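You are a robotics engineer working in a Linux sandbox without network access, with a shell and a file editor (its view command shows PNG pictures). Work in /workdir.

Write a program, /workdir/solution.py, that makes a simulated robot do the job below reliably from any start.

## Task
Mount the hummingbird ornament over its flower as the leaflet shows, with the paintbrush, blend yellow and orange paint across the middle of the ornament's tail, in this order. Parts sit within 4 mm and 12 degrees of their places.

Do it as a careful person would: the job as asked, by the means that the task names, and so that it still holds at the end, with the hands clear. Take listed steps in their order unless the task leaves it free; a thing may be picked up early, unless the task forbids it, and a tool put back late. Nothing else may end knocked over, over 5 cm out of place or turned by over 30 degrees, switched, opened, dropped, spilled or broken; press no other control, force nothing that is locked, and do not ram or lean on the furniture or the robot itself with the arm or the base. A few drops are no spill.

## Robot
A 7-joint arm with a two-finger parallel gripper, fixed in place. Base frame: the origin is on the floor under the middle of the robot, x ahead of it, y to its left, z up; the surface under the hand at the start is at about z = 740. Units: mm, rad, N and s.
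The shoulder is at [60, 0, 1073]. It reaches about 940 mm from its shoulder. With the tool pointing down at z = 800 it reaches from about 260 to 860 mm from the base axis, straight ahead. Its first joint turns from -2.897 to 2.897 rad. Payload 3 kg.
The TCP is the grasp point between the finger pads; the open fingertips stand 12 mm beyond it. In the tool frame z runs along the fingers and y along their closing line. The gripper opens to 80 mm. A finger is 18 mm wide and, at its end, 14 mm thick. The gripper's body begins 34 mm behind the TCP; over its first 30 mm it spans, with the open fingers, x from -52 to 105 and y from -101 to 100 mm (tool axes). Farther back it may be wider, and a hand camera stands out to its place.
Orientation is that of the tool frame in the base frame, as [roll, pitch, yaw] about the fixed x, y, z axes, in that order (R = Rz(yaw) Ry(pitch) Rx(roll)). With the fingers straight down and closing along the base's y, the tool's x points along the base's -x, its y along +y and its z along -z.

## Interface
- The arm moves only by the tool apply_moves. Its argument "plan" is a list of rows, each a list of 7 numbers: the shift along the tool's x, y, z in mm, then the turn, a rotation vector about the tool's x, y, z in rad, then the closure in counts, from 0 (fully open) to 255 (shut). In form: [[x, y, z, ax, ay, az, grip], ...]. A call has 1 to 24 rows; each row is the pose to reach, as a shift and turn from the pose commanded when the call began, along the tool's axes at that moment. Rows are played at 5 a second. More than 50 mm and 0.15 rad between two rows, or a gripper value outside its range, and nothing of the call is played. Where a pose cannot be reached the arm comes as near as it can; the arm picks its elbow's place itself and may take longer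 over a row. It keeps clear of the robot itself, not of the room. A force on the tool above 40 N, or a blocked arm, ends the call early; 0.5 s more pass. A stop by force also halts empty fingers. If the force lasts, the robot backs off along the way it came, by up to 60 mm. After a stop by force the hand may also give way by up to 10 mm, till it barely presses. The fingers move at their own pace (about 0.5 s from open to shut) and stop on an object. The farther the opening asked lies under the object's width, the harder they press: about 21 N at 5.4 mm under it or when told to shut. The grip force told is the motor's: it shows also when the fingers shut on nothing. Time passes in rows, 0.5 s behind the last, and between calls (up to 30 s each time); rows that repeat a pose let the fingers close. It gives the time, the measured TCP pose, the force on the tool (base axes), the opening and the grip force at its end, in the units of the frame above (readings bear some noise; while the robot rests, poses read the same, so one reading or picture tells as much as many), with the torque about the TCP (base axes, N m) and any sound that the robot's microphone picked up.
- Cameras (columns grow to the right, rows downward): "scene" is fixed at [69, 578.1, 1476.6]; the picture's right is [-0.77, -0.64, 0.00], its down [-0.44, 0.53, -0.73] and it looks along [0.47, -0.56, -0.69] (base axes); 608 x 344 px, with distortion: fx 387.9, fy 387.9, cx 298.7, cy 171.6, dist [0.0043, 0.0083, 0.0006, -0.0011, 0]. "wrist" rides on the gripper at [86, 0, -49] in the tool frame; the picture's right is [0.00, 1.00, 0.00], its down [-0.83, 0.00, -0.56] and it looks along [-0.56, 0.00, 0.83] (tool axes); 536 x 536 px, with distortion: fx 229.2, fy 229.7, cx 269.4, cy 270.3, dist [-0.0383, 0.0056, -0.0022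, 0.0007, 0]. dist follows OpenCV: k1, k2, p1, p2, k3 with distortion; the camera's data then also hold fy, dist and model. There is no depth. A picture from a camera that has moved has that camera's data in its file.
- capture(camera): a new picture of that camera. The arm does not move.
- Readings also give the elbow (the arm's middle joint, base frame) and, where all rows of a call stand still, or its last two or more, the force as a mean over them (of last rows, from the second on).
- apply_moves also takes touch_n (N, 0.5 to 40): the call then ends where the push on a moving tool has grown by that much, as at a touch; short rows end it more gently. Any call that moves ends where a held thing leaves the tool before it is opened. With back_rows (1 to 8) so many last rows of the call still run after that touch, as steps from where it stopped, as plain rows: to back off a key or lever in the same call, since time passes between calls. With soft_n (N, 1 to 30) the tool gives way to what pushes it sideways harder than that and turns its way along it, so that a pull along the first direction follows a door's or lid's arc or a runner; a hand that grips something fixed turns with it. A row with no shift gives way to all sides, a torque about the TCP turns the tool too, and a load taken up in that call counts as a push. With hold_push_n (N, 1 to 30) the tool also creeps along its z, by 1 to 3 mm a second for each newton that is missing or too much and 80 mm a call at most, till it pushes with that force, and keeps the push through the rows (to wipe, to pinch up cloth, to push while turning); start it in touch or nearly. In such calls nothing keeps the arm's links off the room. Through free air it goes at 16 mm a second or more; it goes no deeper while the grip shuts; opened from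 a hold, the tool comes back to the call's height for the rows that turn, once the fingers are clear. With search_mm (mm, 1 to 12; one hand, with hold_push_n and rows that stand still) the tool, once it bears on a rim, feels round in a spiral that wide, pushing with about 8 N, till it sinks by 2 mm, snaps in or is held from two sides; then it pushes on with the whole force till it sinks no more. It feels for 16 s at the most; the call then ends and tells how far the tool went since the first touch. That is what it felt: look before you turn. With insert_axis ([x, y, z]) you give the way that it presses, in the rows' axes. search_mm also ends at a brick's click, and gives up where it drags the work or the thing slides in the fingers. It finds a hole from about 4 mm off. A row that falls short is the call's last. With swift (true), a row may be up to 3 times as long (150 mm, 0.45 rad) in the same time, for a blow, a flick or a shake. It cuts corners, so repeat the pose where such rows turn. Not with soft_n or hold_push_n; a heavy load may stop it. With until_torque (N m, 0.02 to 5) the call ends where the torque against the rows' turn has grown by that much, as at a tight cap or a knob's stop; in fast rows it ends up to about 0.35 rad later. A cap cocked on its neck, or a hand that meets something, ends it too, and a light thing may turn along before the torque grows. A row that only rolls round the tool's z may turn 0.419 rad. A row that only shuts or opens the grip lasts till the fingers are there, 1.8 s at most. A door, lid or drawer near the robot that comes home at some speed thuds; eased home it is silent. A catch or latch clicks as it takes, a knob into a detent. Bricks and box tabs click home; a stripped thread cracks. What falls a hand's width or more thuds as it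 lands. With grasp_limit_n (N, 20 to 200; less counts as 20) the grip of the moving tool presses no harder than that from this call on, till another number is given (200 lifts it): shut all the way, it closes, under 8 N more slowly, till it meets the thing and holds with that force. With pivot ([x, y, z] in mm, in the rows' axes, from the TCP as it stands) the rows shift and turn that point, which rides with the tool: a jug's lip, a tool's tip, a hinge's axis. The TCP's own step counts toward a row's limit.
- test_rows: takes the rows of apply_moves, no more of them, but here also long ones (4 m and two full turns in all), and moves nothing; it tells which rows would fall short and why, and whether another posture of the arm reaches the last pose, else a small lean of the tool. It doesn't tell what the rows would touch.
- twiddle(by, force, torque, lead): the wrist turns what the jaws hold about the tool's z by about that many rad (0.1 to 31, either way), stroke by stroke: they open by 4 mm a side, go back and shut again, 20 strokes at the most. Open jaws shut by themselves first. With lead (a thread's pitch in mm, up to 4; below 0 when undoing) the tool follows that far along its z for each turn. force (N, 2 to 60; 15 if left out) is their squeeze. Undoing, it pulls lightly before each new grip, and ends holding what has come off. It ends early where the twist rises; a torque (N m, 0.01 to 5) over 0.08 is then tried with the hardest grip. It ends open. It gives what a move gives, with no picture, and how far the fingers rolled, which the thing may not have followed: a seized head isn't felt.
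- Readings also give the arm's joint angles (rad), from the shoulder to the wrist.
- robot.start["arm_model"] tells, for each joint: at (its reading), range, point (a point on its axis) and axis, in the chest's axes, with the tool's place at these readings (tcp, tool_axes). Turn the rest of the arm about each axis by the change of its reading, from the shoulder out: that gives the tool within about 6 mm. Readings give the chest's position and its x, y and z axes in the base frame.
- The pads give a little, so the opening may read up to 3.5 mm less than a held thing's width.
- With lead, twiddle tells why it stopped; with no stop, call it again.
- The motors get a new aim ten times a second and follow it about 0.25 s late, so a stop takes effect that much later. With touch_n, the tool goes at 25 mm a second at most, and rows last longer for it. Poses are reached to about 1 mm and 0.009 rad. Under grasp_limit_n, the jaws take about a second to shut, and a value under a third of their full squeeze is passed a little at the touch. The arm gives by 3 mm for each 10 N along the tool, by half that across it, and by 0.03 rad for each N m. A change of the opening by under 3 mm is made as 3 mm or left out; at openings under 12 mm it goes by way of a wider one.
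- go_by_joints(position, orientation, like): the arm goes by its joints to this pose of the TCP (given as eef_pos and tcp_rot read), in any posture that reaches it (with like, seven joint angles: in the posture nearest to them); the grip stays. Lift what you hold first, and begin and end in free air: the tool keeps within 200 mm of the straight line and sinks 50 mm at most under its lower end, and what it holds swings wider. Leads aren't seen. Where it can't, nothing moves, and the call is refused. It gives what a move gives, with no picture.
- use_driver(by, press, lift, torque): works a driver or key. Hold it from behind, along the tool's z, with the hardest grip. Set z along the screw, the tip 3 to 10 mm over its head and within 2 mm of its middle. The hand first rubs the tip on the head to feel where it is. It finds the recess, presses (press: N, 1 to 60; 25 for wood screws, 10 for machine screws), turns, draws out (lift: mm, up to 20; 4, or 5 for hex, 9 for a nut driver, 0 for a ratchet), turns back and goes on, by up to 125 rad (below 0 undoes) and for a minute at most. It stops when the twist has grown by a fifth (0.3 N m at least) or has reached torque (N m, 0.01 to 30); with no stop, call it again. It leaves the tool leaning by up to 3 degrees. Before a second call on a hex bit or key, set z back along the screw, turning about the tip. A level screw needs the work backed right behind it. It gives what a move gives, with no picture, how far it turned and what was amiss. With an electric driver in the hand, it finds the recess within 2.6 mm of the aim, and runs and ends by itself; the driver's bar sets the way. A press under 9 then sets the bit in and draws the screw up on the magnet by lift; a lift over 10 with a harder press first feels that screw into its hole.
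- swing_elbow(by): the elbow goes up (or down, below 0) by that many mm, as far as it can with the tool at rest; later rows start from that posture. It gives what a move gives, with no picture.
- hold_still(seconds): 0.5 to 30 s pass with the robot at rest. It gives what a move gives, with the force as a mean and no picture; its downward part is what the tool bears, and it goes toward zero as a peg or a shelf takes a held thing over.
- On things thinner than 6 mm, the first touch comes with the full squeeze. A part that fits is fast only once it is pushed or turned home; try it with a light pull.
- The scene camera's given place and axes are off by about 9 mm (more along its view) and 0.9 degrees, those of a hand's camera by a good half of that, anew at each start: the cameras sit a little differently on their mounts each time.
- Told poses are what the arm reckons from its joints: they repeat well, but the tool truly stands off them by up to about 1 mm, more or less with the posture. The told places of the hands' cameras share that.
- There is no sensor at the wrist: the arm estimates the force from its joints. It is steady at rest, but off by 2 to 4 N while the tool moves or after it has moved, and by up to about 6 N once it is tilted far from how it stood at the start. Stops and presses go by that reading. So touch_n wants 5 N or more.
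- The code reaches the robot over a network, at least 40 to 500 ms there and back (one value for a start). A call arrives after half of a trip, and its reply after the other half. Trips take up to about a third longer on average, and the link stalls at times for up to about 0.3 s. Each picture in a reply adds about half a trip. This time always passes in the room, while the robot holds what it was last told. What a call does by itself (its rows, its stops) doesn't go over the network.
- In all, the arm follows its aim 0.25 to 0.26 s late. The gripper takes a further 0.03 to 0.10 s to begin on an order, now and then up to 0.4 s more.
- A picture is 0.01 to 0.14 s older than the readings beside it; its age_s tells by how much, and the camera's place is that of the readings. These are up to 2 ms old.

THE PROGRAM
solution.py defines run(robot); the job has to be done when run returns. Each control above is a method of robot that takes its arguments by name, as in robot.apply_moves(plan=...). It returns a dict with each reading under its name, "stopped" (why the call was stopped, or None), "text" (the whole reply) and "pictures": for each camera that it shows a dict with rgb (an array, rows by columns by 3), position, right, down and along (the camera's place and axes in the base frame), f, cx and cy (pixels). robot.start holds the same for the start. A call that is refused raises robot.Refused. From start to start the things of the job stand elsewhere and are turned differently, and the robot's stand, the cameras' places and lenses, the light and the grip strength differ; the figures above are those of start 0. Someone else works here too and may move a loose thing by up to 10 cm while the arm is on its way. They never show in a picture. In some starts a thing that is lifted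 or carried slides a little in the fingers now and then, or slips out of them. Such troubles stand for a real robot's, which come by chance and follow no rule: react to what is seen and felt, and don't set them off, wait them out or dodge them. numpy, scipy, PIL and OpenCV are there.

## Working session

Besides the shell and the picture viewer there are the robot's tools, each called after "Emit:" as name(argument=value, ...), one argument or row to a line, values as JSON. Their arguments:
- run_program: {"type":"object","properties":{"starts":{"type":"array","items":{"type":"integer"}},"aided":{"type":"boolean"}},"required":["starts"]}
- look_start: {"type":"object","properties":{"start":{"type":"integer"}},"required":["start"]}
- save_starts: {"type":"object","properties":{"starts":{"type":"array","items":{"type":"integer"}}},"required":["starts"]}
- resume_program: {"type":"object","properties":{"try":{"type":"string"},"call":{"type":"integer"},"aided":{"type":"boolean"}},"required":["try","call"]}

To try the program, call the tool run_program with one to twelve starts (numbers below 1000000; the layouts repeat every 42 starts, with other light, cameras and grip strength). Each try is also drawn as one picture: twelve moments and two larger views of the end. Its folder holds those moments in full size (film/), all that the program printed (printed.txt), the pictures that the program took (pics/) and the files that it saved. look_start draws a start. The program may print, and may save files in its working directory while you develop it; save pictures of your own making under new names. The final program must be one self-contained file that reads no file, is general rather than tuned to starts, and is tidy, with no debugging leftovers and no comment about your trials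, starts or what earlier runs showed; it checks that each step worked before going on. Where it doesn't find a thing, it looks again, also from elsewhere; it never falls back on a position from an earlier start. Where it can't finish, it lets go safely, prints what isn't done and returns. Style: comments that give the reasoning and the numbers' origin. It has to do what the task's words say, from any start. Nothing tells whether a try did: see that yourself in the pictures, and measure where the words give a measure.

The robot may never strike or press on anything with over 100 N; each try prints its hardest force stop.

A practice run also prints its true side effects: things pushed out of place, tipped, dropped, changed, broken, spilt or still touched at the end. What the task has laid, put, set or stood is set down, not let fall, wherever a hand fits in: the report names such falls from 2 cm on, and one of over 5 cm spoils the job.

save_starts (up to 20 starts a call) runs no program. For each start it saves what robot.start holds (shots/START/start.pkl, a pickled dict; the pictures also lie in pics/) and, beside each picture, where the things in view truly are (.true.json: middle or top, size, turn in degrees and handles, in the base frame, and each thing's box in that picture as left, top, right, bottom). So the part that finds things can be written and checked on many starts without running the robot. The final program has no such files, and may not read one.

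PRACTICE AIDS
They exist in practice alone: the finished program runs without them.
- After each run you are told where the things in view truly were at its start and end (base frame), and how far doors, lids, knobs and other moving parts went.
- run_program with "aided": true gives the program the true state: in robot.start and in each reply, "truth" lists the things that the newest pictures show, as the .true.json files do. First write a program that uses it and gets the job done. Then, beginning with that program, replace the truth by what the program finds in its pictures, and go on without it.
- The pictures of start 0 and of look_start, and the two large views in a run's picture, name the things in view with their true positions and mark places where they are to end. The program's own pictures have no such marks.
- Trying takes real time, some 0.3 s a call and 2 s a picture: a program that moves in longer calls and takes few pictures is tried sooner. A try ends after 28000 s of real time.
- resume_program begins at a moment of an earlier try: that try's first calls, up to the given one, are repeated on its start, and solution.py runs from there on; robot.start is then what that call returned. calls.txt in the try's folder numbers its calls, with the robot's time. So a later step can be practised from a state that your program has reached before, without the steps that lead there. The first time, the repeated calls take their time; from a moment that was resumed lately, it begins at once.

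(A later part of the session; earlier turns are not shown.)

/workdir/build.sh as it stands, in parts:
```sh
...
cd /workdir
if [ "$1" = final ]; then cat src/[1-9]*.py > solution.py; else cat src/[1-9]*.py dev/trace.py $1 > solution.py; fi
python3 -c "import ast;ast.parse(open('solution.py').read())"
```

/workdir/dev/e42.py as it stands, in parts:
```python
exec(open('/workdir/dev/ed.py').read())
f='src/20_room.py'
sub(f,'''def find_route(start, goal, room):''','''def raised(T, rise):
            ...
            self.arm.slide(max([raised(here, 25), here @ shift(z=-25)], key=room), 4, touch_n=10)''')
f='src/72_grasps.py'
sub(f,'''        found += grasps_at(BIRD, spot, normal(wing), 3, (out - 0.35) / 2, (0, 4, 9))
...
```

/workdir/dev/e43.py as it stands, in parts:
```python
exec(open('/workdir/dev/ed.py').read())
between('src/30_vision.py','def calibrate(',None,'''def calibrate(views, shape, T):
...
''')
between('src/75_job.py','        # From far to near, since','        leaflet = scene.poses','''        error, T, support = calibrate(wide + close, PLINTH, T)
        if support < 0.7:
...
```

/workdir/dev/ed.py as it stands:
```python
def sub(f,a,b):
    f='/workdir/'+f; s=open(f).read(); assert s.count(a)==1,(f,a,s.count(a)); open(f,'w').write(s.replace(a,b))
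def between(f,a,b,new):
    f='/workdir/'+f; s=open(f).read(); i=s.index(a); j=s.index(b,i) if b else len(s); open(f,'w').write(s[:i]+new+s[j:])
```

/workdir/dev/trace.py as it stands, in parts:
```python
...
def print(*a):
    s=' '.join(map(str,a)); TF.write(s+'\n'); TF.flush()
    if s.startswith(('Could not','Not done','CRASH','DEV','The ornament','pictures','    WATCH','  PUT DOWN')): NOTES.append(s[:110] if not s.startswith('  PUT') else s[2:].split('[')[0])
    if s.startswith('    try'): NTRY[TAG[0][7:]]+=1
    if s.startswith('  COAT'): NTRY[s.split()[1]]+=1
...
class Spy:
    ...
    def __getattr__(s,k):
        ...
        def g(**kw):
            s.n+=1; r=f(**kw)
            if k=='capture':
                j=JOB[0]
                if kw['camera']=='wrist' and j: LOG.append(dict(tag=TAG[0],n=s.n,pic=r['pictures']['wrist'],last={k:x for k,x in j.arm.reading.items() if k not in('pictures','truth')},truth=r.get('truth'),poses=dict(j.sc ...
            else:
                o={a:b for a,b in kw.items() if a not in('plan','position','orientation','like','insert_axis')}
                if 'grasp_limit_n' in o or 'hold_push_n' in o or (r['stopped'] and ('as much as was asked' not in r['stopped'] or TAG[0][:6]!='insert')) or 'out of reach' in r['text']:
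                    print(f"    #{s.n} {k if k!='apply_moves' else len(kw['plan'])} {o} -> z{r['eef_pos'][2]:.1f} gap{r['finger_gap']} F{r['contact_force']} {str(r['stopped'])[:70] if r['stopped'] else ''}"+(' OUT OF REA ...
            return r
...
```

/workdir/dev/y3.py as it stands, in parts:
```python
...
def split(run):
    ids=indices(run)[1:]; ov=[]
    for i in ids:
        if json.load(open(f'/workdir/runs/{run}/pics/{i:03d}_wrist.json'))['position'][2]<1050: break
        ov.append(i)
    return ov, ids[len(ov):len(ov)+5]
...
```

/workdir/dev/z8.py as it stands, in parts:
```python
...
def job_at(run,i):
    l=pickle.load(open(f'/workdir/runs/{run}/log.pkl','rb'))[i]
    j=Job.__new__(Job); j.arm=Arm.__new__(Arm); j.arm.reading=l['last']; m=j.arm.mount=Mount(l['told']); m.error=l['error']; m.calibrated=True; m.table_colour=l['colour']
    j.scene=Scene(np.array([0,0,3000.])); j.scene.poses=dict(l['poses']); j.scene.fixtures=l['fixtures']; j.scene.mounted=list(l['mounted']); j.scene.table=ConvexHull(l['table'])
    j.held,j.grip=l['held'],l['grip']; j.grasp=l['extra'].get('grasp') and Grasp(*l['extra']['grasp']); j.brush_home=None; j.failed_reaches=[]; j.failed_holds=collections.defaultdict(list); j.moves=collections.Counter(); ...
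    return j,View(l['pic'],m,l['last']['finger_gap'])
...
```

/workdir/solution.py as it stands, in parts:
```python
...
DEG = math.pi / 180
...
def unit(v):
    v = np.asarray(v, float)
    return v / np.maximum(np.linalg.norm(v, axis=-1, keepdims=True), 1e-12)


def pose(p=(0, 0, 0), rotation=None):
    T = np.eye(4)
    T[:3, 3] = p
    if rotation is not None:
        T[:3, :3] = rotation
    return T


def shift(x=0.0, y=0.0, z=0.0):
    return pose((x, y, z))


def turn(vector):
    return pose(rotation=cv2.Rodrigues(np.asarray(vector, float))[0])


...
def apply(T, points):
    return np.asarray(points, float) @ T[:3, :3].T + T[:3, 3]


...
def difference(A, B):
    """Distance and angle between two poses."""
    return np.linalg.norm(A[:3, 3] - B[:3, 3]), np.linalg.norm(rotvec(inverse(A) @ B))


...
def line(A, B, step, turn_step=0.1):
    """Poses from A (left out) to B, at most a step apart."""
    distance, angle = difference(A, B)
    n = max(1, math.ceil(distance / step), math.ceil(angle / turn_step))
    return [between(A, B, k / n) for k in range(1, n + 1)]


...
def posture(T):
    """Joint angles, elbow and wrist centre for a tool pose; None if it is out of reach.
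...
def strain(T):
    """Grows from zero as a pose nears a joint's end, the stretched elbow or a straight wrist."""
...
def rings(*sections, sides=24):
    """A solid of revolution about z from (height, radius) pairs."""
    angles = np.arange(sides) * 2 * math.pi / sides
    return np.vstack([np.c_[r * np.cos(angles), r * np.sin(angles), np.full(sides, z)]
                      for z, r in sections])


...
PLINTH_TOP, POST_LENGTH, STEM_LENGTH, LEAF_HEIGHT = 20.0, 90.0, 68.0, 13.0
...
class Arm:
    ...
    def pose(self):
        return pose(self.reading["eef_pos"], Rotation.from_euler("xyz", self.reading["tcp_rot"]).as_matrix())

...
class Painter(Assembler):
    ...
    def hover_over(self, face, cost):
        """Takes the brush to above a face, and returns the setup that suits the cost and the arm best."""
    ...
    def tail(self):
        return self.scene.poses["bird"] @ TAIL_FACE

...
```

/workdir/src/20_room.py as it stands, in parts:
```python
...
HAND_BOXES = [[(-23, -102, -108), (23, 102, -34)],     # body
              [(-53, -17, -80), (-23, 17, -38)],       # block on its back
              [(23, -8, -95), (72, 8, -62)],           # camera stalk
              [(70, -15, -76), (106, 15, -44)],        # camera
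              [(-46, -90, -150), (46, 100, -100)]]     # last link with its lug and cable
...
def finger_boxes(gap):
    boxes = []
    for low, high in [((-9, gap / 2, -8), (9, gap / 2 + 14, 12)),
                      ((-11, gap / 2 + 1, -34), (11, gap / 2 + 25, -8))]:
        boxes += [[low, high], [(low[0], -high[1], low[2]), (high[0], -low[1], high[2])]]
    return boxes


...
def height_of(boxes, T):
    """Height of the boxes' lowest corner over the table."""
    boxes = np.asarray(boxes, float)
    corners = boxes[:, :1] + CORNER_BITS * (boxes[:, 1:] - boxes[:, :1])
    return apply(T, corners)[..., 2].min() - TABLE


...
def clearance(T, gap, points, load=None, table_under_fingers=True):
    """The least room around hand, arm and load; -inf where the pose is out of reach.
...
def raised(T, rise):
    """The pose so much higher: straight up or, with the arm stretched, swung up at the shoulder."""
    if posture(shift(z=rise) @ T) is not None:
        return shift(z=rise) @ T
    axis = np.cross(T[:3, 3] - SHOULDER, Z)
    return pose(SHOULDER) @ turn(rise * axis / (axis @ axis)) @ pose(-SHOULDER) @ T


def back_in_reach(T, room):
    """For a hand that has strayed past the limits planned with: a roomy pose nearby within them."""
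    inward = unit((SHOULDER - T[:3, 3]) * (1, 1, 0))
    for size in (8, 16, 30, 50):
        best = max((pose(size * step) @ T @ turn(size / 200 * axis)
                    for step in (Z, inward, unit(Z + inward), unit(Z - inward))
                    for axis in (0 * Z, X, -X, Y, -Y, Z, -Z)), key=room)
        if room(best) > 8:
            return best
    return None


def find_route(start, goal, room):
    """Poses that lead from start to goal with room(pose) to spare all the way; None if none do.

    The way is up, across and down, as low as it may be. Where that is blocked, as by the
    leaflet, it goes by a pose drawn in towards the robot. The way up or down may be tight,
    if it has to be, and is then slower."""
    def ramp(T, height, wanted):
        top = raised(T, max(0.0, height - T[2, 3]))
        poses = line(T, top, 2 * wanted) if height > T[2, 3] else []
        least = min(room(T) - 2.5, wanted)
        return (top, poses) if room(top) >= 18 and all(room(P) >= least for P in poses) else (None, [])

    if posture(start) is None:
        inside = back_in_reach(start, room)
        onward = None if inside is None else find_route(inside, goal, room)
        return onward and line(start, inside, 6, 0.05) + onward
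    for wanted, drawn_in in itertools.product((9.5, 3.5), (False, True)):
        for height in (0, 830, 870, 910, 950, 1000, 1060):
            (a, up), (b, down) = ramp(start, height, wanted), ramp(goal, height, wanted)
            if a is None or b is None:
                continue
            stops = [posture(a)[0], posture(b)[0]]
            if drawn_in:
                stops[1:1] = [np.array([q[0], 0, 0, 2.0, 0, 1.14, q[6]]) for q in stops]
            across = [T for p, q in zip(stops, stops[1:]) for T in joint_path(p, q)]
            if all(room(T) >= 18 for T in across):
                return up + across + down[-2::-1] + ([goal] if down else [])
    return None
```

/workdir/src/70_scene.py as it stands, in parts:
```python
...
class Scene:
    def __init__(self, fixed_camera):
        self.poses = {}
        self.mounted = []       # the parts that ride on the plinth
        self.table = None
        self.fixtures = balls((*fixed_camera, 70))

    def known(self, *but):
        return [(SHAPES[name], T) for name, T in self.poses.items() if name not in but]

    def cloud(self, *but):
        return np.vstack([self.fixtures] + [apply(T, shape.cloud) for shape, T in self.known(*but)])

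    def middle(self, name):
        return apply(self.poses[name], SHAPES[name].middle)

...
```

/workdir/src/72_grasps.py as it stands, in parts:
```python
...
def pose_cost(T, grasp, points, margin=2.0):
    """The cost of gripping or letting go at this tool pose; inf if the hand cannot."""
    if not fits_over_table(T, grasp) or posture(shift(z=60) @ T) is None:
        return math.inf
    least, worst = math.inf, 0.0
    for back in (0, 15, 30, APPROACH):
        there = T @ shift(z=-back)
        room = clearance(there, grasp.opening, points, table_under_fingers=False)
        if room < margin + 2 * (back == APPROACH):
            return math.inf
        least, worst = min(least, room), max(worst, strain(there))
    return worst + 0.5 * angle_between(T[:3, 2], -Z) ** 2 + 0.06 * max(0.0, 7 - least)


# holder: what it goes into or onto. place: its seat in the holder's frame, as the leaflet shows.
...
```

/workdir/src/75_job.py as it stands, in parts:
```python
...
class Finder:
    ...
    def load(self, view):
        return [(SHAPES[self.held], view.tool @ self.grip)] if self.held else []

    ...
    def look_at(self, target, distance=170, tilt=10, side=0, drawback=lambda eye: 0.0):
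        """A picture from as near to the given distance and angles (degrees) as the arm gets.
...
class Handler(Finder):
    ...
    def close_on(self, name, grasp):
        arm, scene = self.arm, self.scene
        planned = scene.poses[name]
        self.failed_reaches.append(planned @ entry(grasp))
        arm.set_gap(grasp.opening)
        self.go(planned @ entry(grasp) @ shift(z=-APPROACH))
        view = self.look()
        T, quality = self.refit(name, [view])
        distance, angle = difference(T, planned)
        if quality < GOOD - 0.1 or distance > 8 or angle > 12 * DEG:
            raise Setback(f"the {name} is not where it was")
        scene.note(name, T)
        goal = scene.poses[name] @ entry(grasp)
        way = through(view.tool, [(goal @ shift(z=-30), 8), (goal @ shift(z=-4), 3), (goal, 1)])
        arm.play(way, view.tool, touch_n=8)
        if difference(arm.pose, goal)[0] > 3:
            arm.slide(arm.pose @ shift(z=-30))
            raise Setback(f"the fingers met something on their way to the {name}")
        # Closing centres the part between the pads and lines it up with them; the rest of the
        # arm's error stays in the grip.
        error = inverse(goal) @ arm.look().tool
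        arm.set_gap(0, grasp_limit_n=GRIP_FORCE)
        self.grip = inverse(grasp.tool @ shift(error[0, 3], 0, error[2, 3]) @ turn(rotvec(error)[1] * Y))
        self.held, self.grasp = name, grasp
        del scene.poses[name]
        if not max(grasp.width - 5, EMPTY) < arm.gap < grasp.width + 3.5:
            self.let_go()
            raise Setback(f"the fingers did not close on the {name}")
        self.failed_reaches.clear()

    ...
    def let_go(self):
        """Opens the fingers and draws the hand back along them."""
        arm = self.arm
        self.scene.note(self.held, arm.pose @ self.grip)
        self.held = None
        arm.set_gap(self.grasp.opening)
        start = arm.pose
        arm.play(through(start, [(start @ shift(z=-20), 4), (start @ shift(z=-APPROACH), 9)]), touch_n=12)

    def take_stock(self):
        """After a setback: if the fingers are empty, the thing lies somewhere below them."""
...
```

View /tmp/t.png

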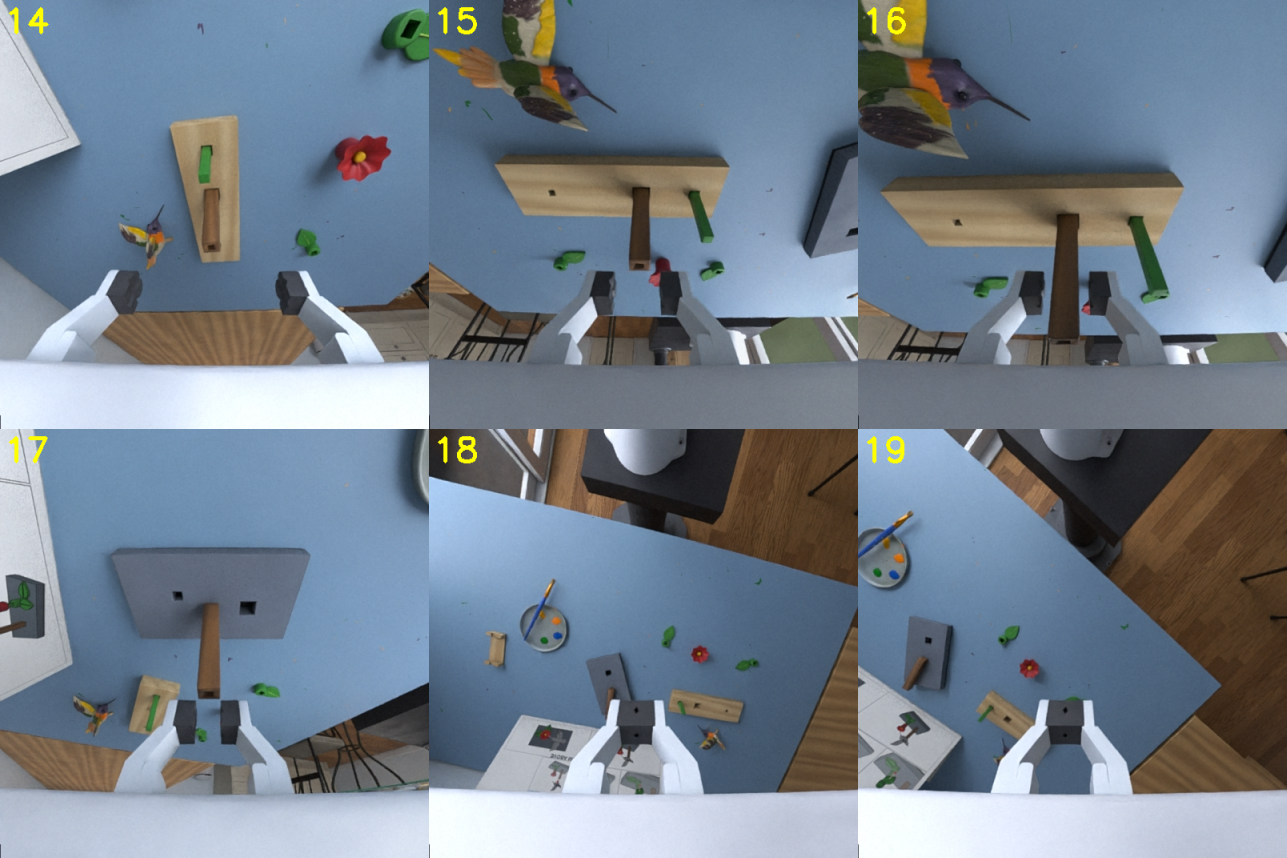

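```bash
cd /workdir/dev; python - <<'E'
import pickle
L=pickle.load(open('/workdir/runs/041_start4202/log.pkl','rb'))
for i,l in enumerate(L):
    r=l['last']
    if r['stopped'] or 'limit' in r['text'] or 'sound' in r['text']: print(i,l['n'],l['tag'],r['eef_pos'],r['contact_force'],str(r['stopped'])[:100],[x for x in r['text'].split('\n') if 'sound' in x or 'limit' in x])
E
cat /workdir/runs/041_start4202/calls.txt | awk '{d=$2-p; p=$2; printf "%s:%s%.1f ", $1,substr($4,1,1),d}'; echo; sed -n 80,145p /workdir/runs/041_start4202/trace.txt | grep -v "sight\|   off" | cut -c1-180
```

```text
1:a3.0 2:c0.1 3:a1.7 4:c0.0 5:a2.3 6:c0.1 7:a2.7 8:c0.1 9:a2.3 10:c0.1 11:a2.4 12:c0.1 13:a2.3 14:c0.1 15:a2.3 16:c0.1 17:a3.5 18:c0.1 19:a9.4 20:c0.1 21:a2.0 22:c0.1 23:a4.5 24:c0.1 25:a4.4 26:c0.1 27:a2.4 28:c0.1 29:a15.0 30:c0.0 31:a3.4 32:c0.1 33:a5.2 34:a4.0 35:c0.1 36:a3.9 37:c0.1 38:a1.3 39:a2.6 40:a2.5 41:c0.0 42:a2.2 43:c0.1 44:a1.8 45:c0.1 46:a5.0 47:a2.4 48:a1.2 49:a2.8 50:c0.1 51:a6.1 52:a2.2 53:c0.1 54:a3.3 55:c0.1 56:a5.4 57:a4.2 58:c0.1 59:a4.0 60:c0.1 61:a1.4 62:a2.6 63:a1.7 64:c0.1 65:a2.0 66:c0.1 67:a1.6 68:c0.1 69:a3.3 70:a1.2 71:c0.1 72:a1.6 73:c0.3 74:a4.7 75:a2.3 76:a1.0 77:a2.6 78:c0.1 79:a6.1 80:a1.6 81:c0.1 82:a3.6 83:c0.1 84:a3.4 85:a2.2 86:c0.1 87:a4.0 88:c0.1 89:a1.2 90:a2.6 91:a5.6 92:a3.4 93:c0.1 94:a1.8 95:c0.0 96:a1.4 97:c0.1 98:a4.5 99:a5.4 100:a1.4 101:a1.0 102:a2.6 103:c0.1 104:a6.1 105:c0.1 106:a3.6 107:c0.1 108:a2.7 109:a4.1 110:g1.5 111:c0.1 112:a3.9 113:c0.1 114:a1.3 115:a2.6 116:a1.6 117:c0.1 118:a1.8 119:c0.1 120:a1.5 121:c0.0 122:a4.6 123:a5.5 124:a1.0 125:a2.8 126:c0.1 127:a6.0 128:a3.0 129:c0.1 130:a4.4 131:c0.1 132:a14.9 133:a4.0 134:g1.7 135:c0.1 136:a3.9 137:c0.1 138:a1.3 139:a2.6 140:a2.3 141:c0.1 142:a1.7 143:c0.1 144:a1.5 145:c0.1 146:a4.7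 147:a1.9 148:a1.8 149:a1.6 150:a1.0 151:a2.8 152:c0.1 153:a3.5 154:c0.0 155:a5.4 156:c0.1 157:a8.4 158:a2.4 159:c0.1 160:a4.1 161:c0.1 162:a1.6 163:a2.6 164:a5.5 165:a3.3 166:c0.1 167:a4.8 168:a1.0 169:a2.6 170:a5.6 171:a0.8 172:c0.1 173:a3.5 174:g1.8 175:c0.1 176:a4.2 177:a5.5 178:a3.4 179:c0.0 180:a3.9 181:c0.1 182:a2.0 183:a2.6 184:a4.5 185:c0.1 186:a2.0 187:c0.1 188:a1.8 189:c0.1 190:a1.5 191:c0.1 192:a5.0 193:a2.7 194:a0.8 195:a1.0 196:a2.8 197:c0.1 198:c0.6 199:c0.6 200:c0.7 201:a6.2 202:c0.1 203:a6.3 204:a0.8 205:c0.0 206:a4.5 207:c0.1 208:a6.2 209:a2.2 210:g1.8 211:c0.1 212:a3.6 213:c0.1 214:a5.8 215:c0.1 216:a3.2 217:c0.1 218:a4.2 219:c0.1 220:a8.3 221:a5.6 222:a1.0 223:c0.1 224:a4.1 225:c0.1 226:a1.2 227:a2.6 228:a6.1 229:a1.6 230:a2.4 231:c0.1 232:a5.2 233:a2.2 234:c0.1 235:a6.0 236:a2.4 237:c0.1 238:a5.9 239:a1.0 240:a5.2 241:a5.2 242:a5.4 243:a0.8 244:a5.4 245:a0.8 246:a5.4 247:a0.8 248:a5.4 249:a1.2 250:a2.2 251:c0.1 252:a4.8 253:a2.4 254:c0.1 255:a5.1 256:a2.0 257:c0.0 258:a3.7 259:a2.2 260:c0.1 261:a6.0 262:a1.0 263:a5.2 264:a5.2 265:a5.4 266:a0.8 267:a5.4 268:a0.8 269:a5.5 270:a0.7 271:a5.4 272:a1.2 273:a2.0 274:c0.1 275:a6.2 276:a5.4 277:a1.8 278:c0.1 279:a4.5 280:a1.0 281:a2.8 282:a4.6 283:c0.1 284:a4.6 285:g2.1 286:c0.1 287:a3.1 288:c0.1 289:c0.6 290:c0.7 291:c0.6 292:a4.3 293:c0.1 294:a2.0 295:c0.1 
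    #182 1 {'grasp_limit_n': 25.0} -> z785.8 gap3.1 F[-0.8, 0.8, 0.5] 
  insert bird #183 [(0.7, 0)]
    grip p65 q0.88 [-1.0, 0.5] -0.3 truth d[3.3, 0.6, 0.9] yaw19.0 tilt2 z[877.0, 947.0]
    grip p66 q0.89 [-0.0, -0.1] 0.2 truth d[3.7, 0.8, 1.1] yaw20.0 tilt2 z[849.0, 918.0]
    grip p67 q0.91 [0.5, -0.6] 0.6 truth d[2.9, 0.3, 0.7] yaw20.0 tilt1 z[844.0, 913.0]
    grip p68 q0.90 [0.4, -0.4] -0.2 truth d[2.8, -0.7, 0.7] yaw20.0 tilt1 z[844.0, 912.0]
    try #192 [0.0, 0.0, 0.0] IN
    home at 0.1 F1.5
    straightened [-0.5, 1.1, 0.0]
PAINT yellow # 197
    PLINTH 0.9506901217861976 [-1.17, 1.07, 0.0] [0.0, 0.0, -0.2]
    WATCH moved brush 20
found dish p78 [512.0, 17.0, 744.0] tilt 0 truth d[2.1, 0.4, -0.5] yaw-30.0 tilt0 z[740.0, 749.0]
found brush p80 [503.0, -27.0, 752.0] tilt 7 truth d[1.1, 6.8, -0.9] yaw93.0 tilt7 z[737.0, 768.0]
  take brush #219 at [6.9, 0.0, 8.5] z [0.34, 0.0, -0.94] y [0.0, -1.0, 0.0]
    #226 1 {'grasp_limit_n': 25.0} -> z759.2 gap9.0 F[-0.7, -0.2, 0.5] 
  hover #229 dipp 0.1 brush dir in face [0.45, -0.67, -0.59] side -0.36 strain 0.0 aside [-15.0, -2.0, 21.0]
    grip p83 q0.97 [-5.4, -2.0] 0.8 truth d[0.9, -0.4, -0.4] yaw-90.0 tilt38 z[762.0, 878.0]
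    grip p84 q0.97 [-0.2, -0.5] 2.6 truth d[0.8, 0.1, -0.2] yaw-90.0 tilt36 z[760.0, 871.0]
  hover #235 stro 0.2 brush dir in face [0.79, 0.01, -0.62] side 0.01 strain 0.0 aside [5.0, -14.0, 18.0]
    grip p85 q0.91 [0.2, -0.4] -0.7 truth d[1.3, 0.0, 0.5] yaw20.0 tilt57 z[867.0, 1023.0]
    tints p85  [0.0, 0.0, 0.0, 0.0, 0.0, 0.0, -4.5] nan 4
    grip p86 q0.90 [0.1, -0.3] -0.1 truth d[1.4, -0.2, 1.1] yaw19.0 tilt56 z[867.0, 1022.0]
    tints p86  [1.2, 1.2, 1.3, 1.3, 1.3, 1.2, -3.9] nan 4
  COAT yellow 0 thin 0
PAINT orange # 251
  hover #252 dipp 0.1 brush dir in face [0.58, 0.56, -0.59] side 0.41 strain 0.0 aside [-3.0, 15.0, 26.0]
    grip p87 q0.81 [-0.1, 0.1] 0.2 truth d[0.5, -0.3, 0.8] yaw10.0 tilt36 z[765.0, 877.0]
    grip p88 q0.81 [0.0, -0.4] 1.0 truth d[1.7, -0.0, 1.3] yaw10.0 tilt35 z[766.0, 876.0]
  hover #258 stro 0.2 brush dir in face [0.79, 0.01, -0.62] side 0.01 strain 0.0 aside [5.0, -14.0, 18.0]
    grip p89 q0.90 [-0.1, 0.0] 0.2 truth d[1.7, -0.1, 1.0] yaw20.0 tilt55 z[868.0, 1021.0]
    tints p89  [0.0, 0.0, 0.0, 0.0, 0.0, 0.0, 0.0] nan 2
    grip p90 q0.90 [-0.1, 0.0] 0.3 truth d[1.0, -0.5, 0.7] yaw20.0 tilt56 z[867.0, 1021.0]
    tints p90  [1.0, 1.0, 1.0, 0.8, 1.0, 0.6, 0.7] nan 2
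  COAT orange 0 thin 0
  PUT DOWN brush #274 [503.07, -27.37, 752.08] [-5.4, 5.1, 92.9]
    grip p91 q0.76 [-0.2, 0.4] 1.0 truth d[0.4, -0.1, 0.1] yaw93.0 tilt7 z[766.0, 796.0]
    #279 18 {'touch_n': 5.5} -> z758.3 gap9.0 F[-0.7, 1.0, 1.6] stopped in row 18: the force on the tool changed by as much as was ask
found brush p93 [504.0, -27.0, 752.0] tilt 7 truth d[0.7, 0.6, 0.4] yaw93.0 tilt6 z[737.0, 767.0]
```

```bash
cd /workdir; python - <<'E'
exec(open('dev/ed.py').read())
between('src/20_room.py','def back_in_reach','    """Poses that lead from start to goal','''def way_out(T, room):
    """Poses from T to one nearby with the way up free. More than T itself is needed where the hand
    is under something, or has strayed past the limits planned with."""
    def headroom(P):
        return min(room(raised(P, rise)) for rise in range(0, 120, 12))

    least = min(room(T) - 2.5, 8)
    if headroom(T) >= least > -math.inf:
        return [T]
    steps = [Z, -T[:3, 2]] + [unit(apply(turn(k * 45 * DEG * Z), X) + up * Z)
                              for k in range(8) for up in (0, 0.7)]
    axes = [0 * Z] + [X, -X, Y, -Y, Z, -Z] * (posture(T) is None)
    for size in (8, 16, 30, 50):
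        options = [pose(size * step) @ T @ turn(size / 200 * axis) for step in steps for axis in axes]
        for P in sorted(options, key=room, reverse=True)[:12]:
            poses = line(T, P, 6, 0.05)
            if headroom(P) > 8 and min(map(room, poses)) >= least:
                return [T] + poses
    return [T]


def find_route(start, goal, room):
''')
between('src/20_room.py','    """Poses that lead from start to goal','    def ramp','''    """Poses that lead from start to goal with room(pose) to spare all the way; None if none do."""
    route = route_over(start, goal, room)
    if route is not None:
        return route
    first, last = way_out(start, room), way_out(goal, room)
    route = route_over(first[-1], last[-1], room) if len(first + last) > 2 else None
    return route and first[1:] + route + last[-2::-1]


def route_over(start, goal, room):
    """The way is up, across and down, as low as it may be. Where that is blocked, as by the
    leaflet, it goes by a pose drawn in towards the robot. The way up or down may be tight,
    if it has to be, and is then slower."""
''')
between('src/20_room.py','    if posture(start) is None:\n        inside','    for wanted, drawn_in','')
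sub('src/72_grasps.py','''        least, worst = min(least, room), max(worst, strain(there))
''','''        least, worst = min(least, room), max(worst, strain(there))
    if clearance(shift(z=35) @ T, grasp.width, points) < min(margin, 1):    # it is lifted or lowered so far
        return math.inf
''')
sub('src/70_scene.py','''        self.mounted = []       # the parts that ride on the plinth
''','''        self.mounted = []       # the parts that ride on the plinth
        self.fallen = {}        # for things not seen since they fell: points where they may stand
''')
sub('src/70_scene.py','''        return np.vstack([self.fixtures] + [apply(T, shape.cloud) for shape, T in self.known(*but)])
''','''        return np.vstack([self.fixtures] + [self.fallen[name] for name in self.fallen.keys() - self.poses.keys()]
                         + [apply(T, shape.cloud) for shape, T in self.known(*but)])
''')
sub('src/75_job.py','''            self.held = None
        room, here = self.room(), self.arm.pose
''','''            # It may have landed upright, even on the plinth, and some way along the hand's path.
            top = min(PLINTH_TOP + POST_LENGTH, height_of(HAND_BOXES + finger_boxes(0), self.arm.pose) - 3)
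            column = rings(*itertools.product(np.linspace(0, top, 8), (0, 12, 24, 36)), sides=16)
            self.scene.fallen[self.held] = column + self.lost_at[self.held]
            self.held = None
        room, here = self.room(), self.arm.pose
''')
sub('src/75_job.py','''        del scene.poses[name]
''','''        del scene.poses[name]
        scene.fallen.pop(name, None)
''')
sub('dev/trace.py',"('as much as was asked' not in r['stopped'] or TAG[0][:6]!='insert')","('as much as was asked' not in r['stopped'] or TAG[0][:6]!='insert' or ' N' in r['stopped'])")
sub('dev/trace.py',"str(r['stopped'])[:70]","str(r['stopped']).replace('the force on the tool changed by as much as was asked','TOUCH').split('the commanded pose')[0][:160]")
E
sed -i 's/\[self.fallen\[name\] for name in self.fallen.keys() - self.poses.keys()\]/[points for name, points in self.fallen.items() if name not in self.poses]/' src/70_scene.py
python - <<'E'
exec(open('/workdir/dev/ed.py').read())
between('src/70_scene.py','        return np.vstack([self.fixtures] + [points for','\n    def middle','''        unseen = [points for name, points in self.fallen.items() if name not in self.poses]
        return np.vstack([self.fixtures] + unseen + [apply(T, shape.cloud) for shape, T in self.known(*but)])
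''')
E
./build.sh final; awk 'length>110' solution.py; sed -n '/^def raised/,$p' src/20_room.py; cd dev; cat > z10.py <<'E'
from z8 import *
for run,i in (('040_start4227',71),('040_start4227',88),('041_start4203',86)):
    j,v=job_at(run,i); t=time.time(); room=j.room(); W=way_out(j.arm.pose,room); print(i,len(W),(W[-1]-W[0])[:3,3].round(),[round(float(room(T)),1) for T in W],round(time.time()-t,2))
    def go(T):
        r=find_route(j.arm.pose,T,room); print('  go',len(r),round(min(map(room,r)),1), max(difference(a,b)[0] for a,b in zip([j.arm.pose]+r,r)), max(difference(a,b)[1] for a,b in zip([j.arm.pose]+r,r)))
    j.go=go; j.look=lambda: v
    if j.held: print(j.hover_over(j.tail(),stroking_cost).aside)
    else: j.look_at(j.scene.middle('bird'),130,10,0)
    print(round(time.time()-t,2))
j,v=job_at('041_start4206',17); j.arm.reading=dict(j.arm.reading,finger_gap=0.0); j.arm.wait=lambda:None
def slide(T,*a,**k): j.arm.reading=dict(j.arm.reading,eef_pos=T[:3,3],tcp_rot=Rotation.from_matrix(T[:3,:3]).as_euler('xyz')); print('slide',T[:3,3].round())
j.arm.slide=slide; j.take_stock(); room=j.room(); print(room(j.arm.pose))
def go(T):
    r=find_route(j.arm.pose,T,room); print('  go',T[:3,3].round(),len(r),round(min(map(room,r)),1))
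j.go=go; j.look=lambda: v
for tilt,side in [(15,0),(40,60),(40,-60)]: j.look_at(j.lost_at['post'],175,tilt,side)
E
python z10.py
```

```text
def raised(T, rise):
    """The pose so much higher: straight up or, with the arm stretched, swung up at the shoulder."""
    if posture(shift(z=rise) @ T) is not None:
        return shift(z=rise) @ T
    axis = np.cross(T[:3, 3] - SHOULDER, Z)
    return pose(SHOULDER) @ turn(rise * axis / (axis @ axis)) @ pose(-SHOULDER) @ T


def way_out(T, room):
    """Poses from T to one nearby with the way up free. More than T itself is needed where the hand
    is under something, or has strayed past the limits planned with."""
    def headroom(P):
        return min(room(raised(P, rise)) for rise in range(0, 120, 12))

    least = min(room(T) - 2.5, 8)
    if headroom(T) >= least > -math.inf:
        return [T]
    steps = [Z, -T[:3, 2]] + [unit(apply(turn(k * 45 * DEG * Z), X) + up * Z)
                              for k in range(8) for up in (0, 0.7)]
    axes = [0 * Z] + [X, -X, Y, -Y, Z, -Z] * (posture(T) is None)
    for size in (8, 16, 30, 50):
        options = [pose(size * step) @ T @ turn(size / 200 * axis) for step in steps for axis in axes]
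        for P in sorted(options, key=room, reverse=True)[:12]:
            poses = line(T, P, 6, 0.05)
            if headroom(P) > 8 and min(map(room, poses)) >= least:
                return [T] + poses
    return [T]


def find_route(start, goal, room):
    """Poses that lead from start to goal with room(pose) to spare all the way; None if none do."""
    route = route_over(start, goal, room)
    if route is not None:
        return route
    first, last = way_out(start, room), way_out(goal, room)
    route = route_over(first[-1], last[-1], room) if len(first + last) > 2 else None
    return route and first[1:] + route + last[-2::-1]


def route_over(start, goal, room):
    """The way is up, across and down, as low as it may be. Where that is blocked, as by the
    leaflet, it goes by a pose drawn in towards the robot. The way up or down may be tight,
    if it has to be, and is then slower."""
    def ramp(T, height, wanted):
        top = raised(T, max(0.0, height - T[2, 3]))
        poses = line(T, top, 2 * wanted) if height > T[2, 3] else []
        least = min(room(T) - 2.5, wanted)
        return (top, poses) if room(top) >= 18 and all(room(P) >= least for P in poses) else (None, [])

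    for wanted, drawn_in in itertools.product((9.5, 3.5), (False, True)):
        for height in (0, 830, 870, 910, 950, 1000, 1060):
            (a, up), (b, down) = ramp(start, height, wanted), ramp(goal, height, wanted)
            if a is None or b is None:
                continue
            stops = [posture(a)[0], posture(b)[0]]
            if drawn_in:
                stops[1:1] = [np.array([q[0], 0, 0, 2.0, 0, 1.14, q[6]]) for q in stops]
            across = [T for p, q in zip(stops, stops[1:]) for T in joint_path(p, q)]
            if all(room(T) >= 18 for T in across):
                return up + across + down[-2::-1] + ([goal] if down else [])
    return None
71 3 [ 0. -7.  5.] [-inf, 16.8, 20.8] 0.16
  go 20 16.8 15.178075311273346 0.11878782277338656
1.19
88 3 [0. 0. 8.] [-inf, 116.3, 120.3] 0.06
  go 15 47.9 10.948397253978344 0.11725822060752332
0.69
86 4 [-11. -11.   0.] [12.7, 12.9, 13.1, 13.0] 0.53
  go 11 12.6 33.05440593691358 0.04868406073275999
[-14.75606214  -2.69338897  17.9345334 ]
3.03
slide [640.  47. 896.]
32.93470970420146
  go [652.  48. 921.] 22 33.2
  go [628. -21. 854.] 12 22.0
  go [600. 104. 854.] 34 22.0
```

```bash
cd /workdir; ls; wc -l src/*.py solution.py; cat build.sh; ls runs 2>/dev/null | tail -5
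```

```text
build.sh
dev
pics
runs
shots
sol37.py
solution.py
src
src_bak27
src_bak28
src_bak29
src_bak30
src_bak33
src_bak36
src_bak37
src_bak38
start0
   197 src/10_geom.py
   149 src/20_room.py
   259 src/30_vision.py
   191 src/40_shapes.py
    51 src/45_stances.py
   223 src/50_colour.py
   166 src/55_held.py
    89 src/60_arm.py
   146 src/70_scene.py
   156 src/72_grasps.py
   401 src/75_job.py
   296 src/80_mount.py
   263 src/85_paint.py
    77 src/90_run.py
  2664 solution.py
  5328 total
#!/bin/sh
# build.sh [final]
cd /workdir
if [ "$1" = final ]; then cat src/[1-9]*.py > solution.py; else cat src/[1-9]*.py dev/trace.py $1 > solution.py; fi
python3 -c "import ast;ast.parse(open('solution.py').read())"
041_start4206
041_start4208
041_start4209
041_start4224
041_start4227
```

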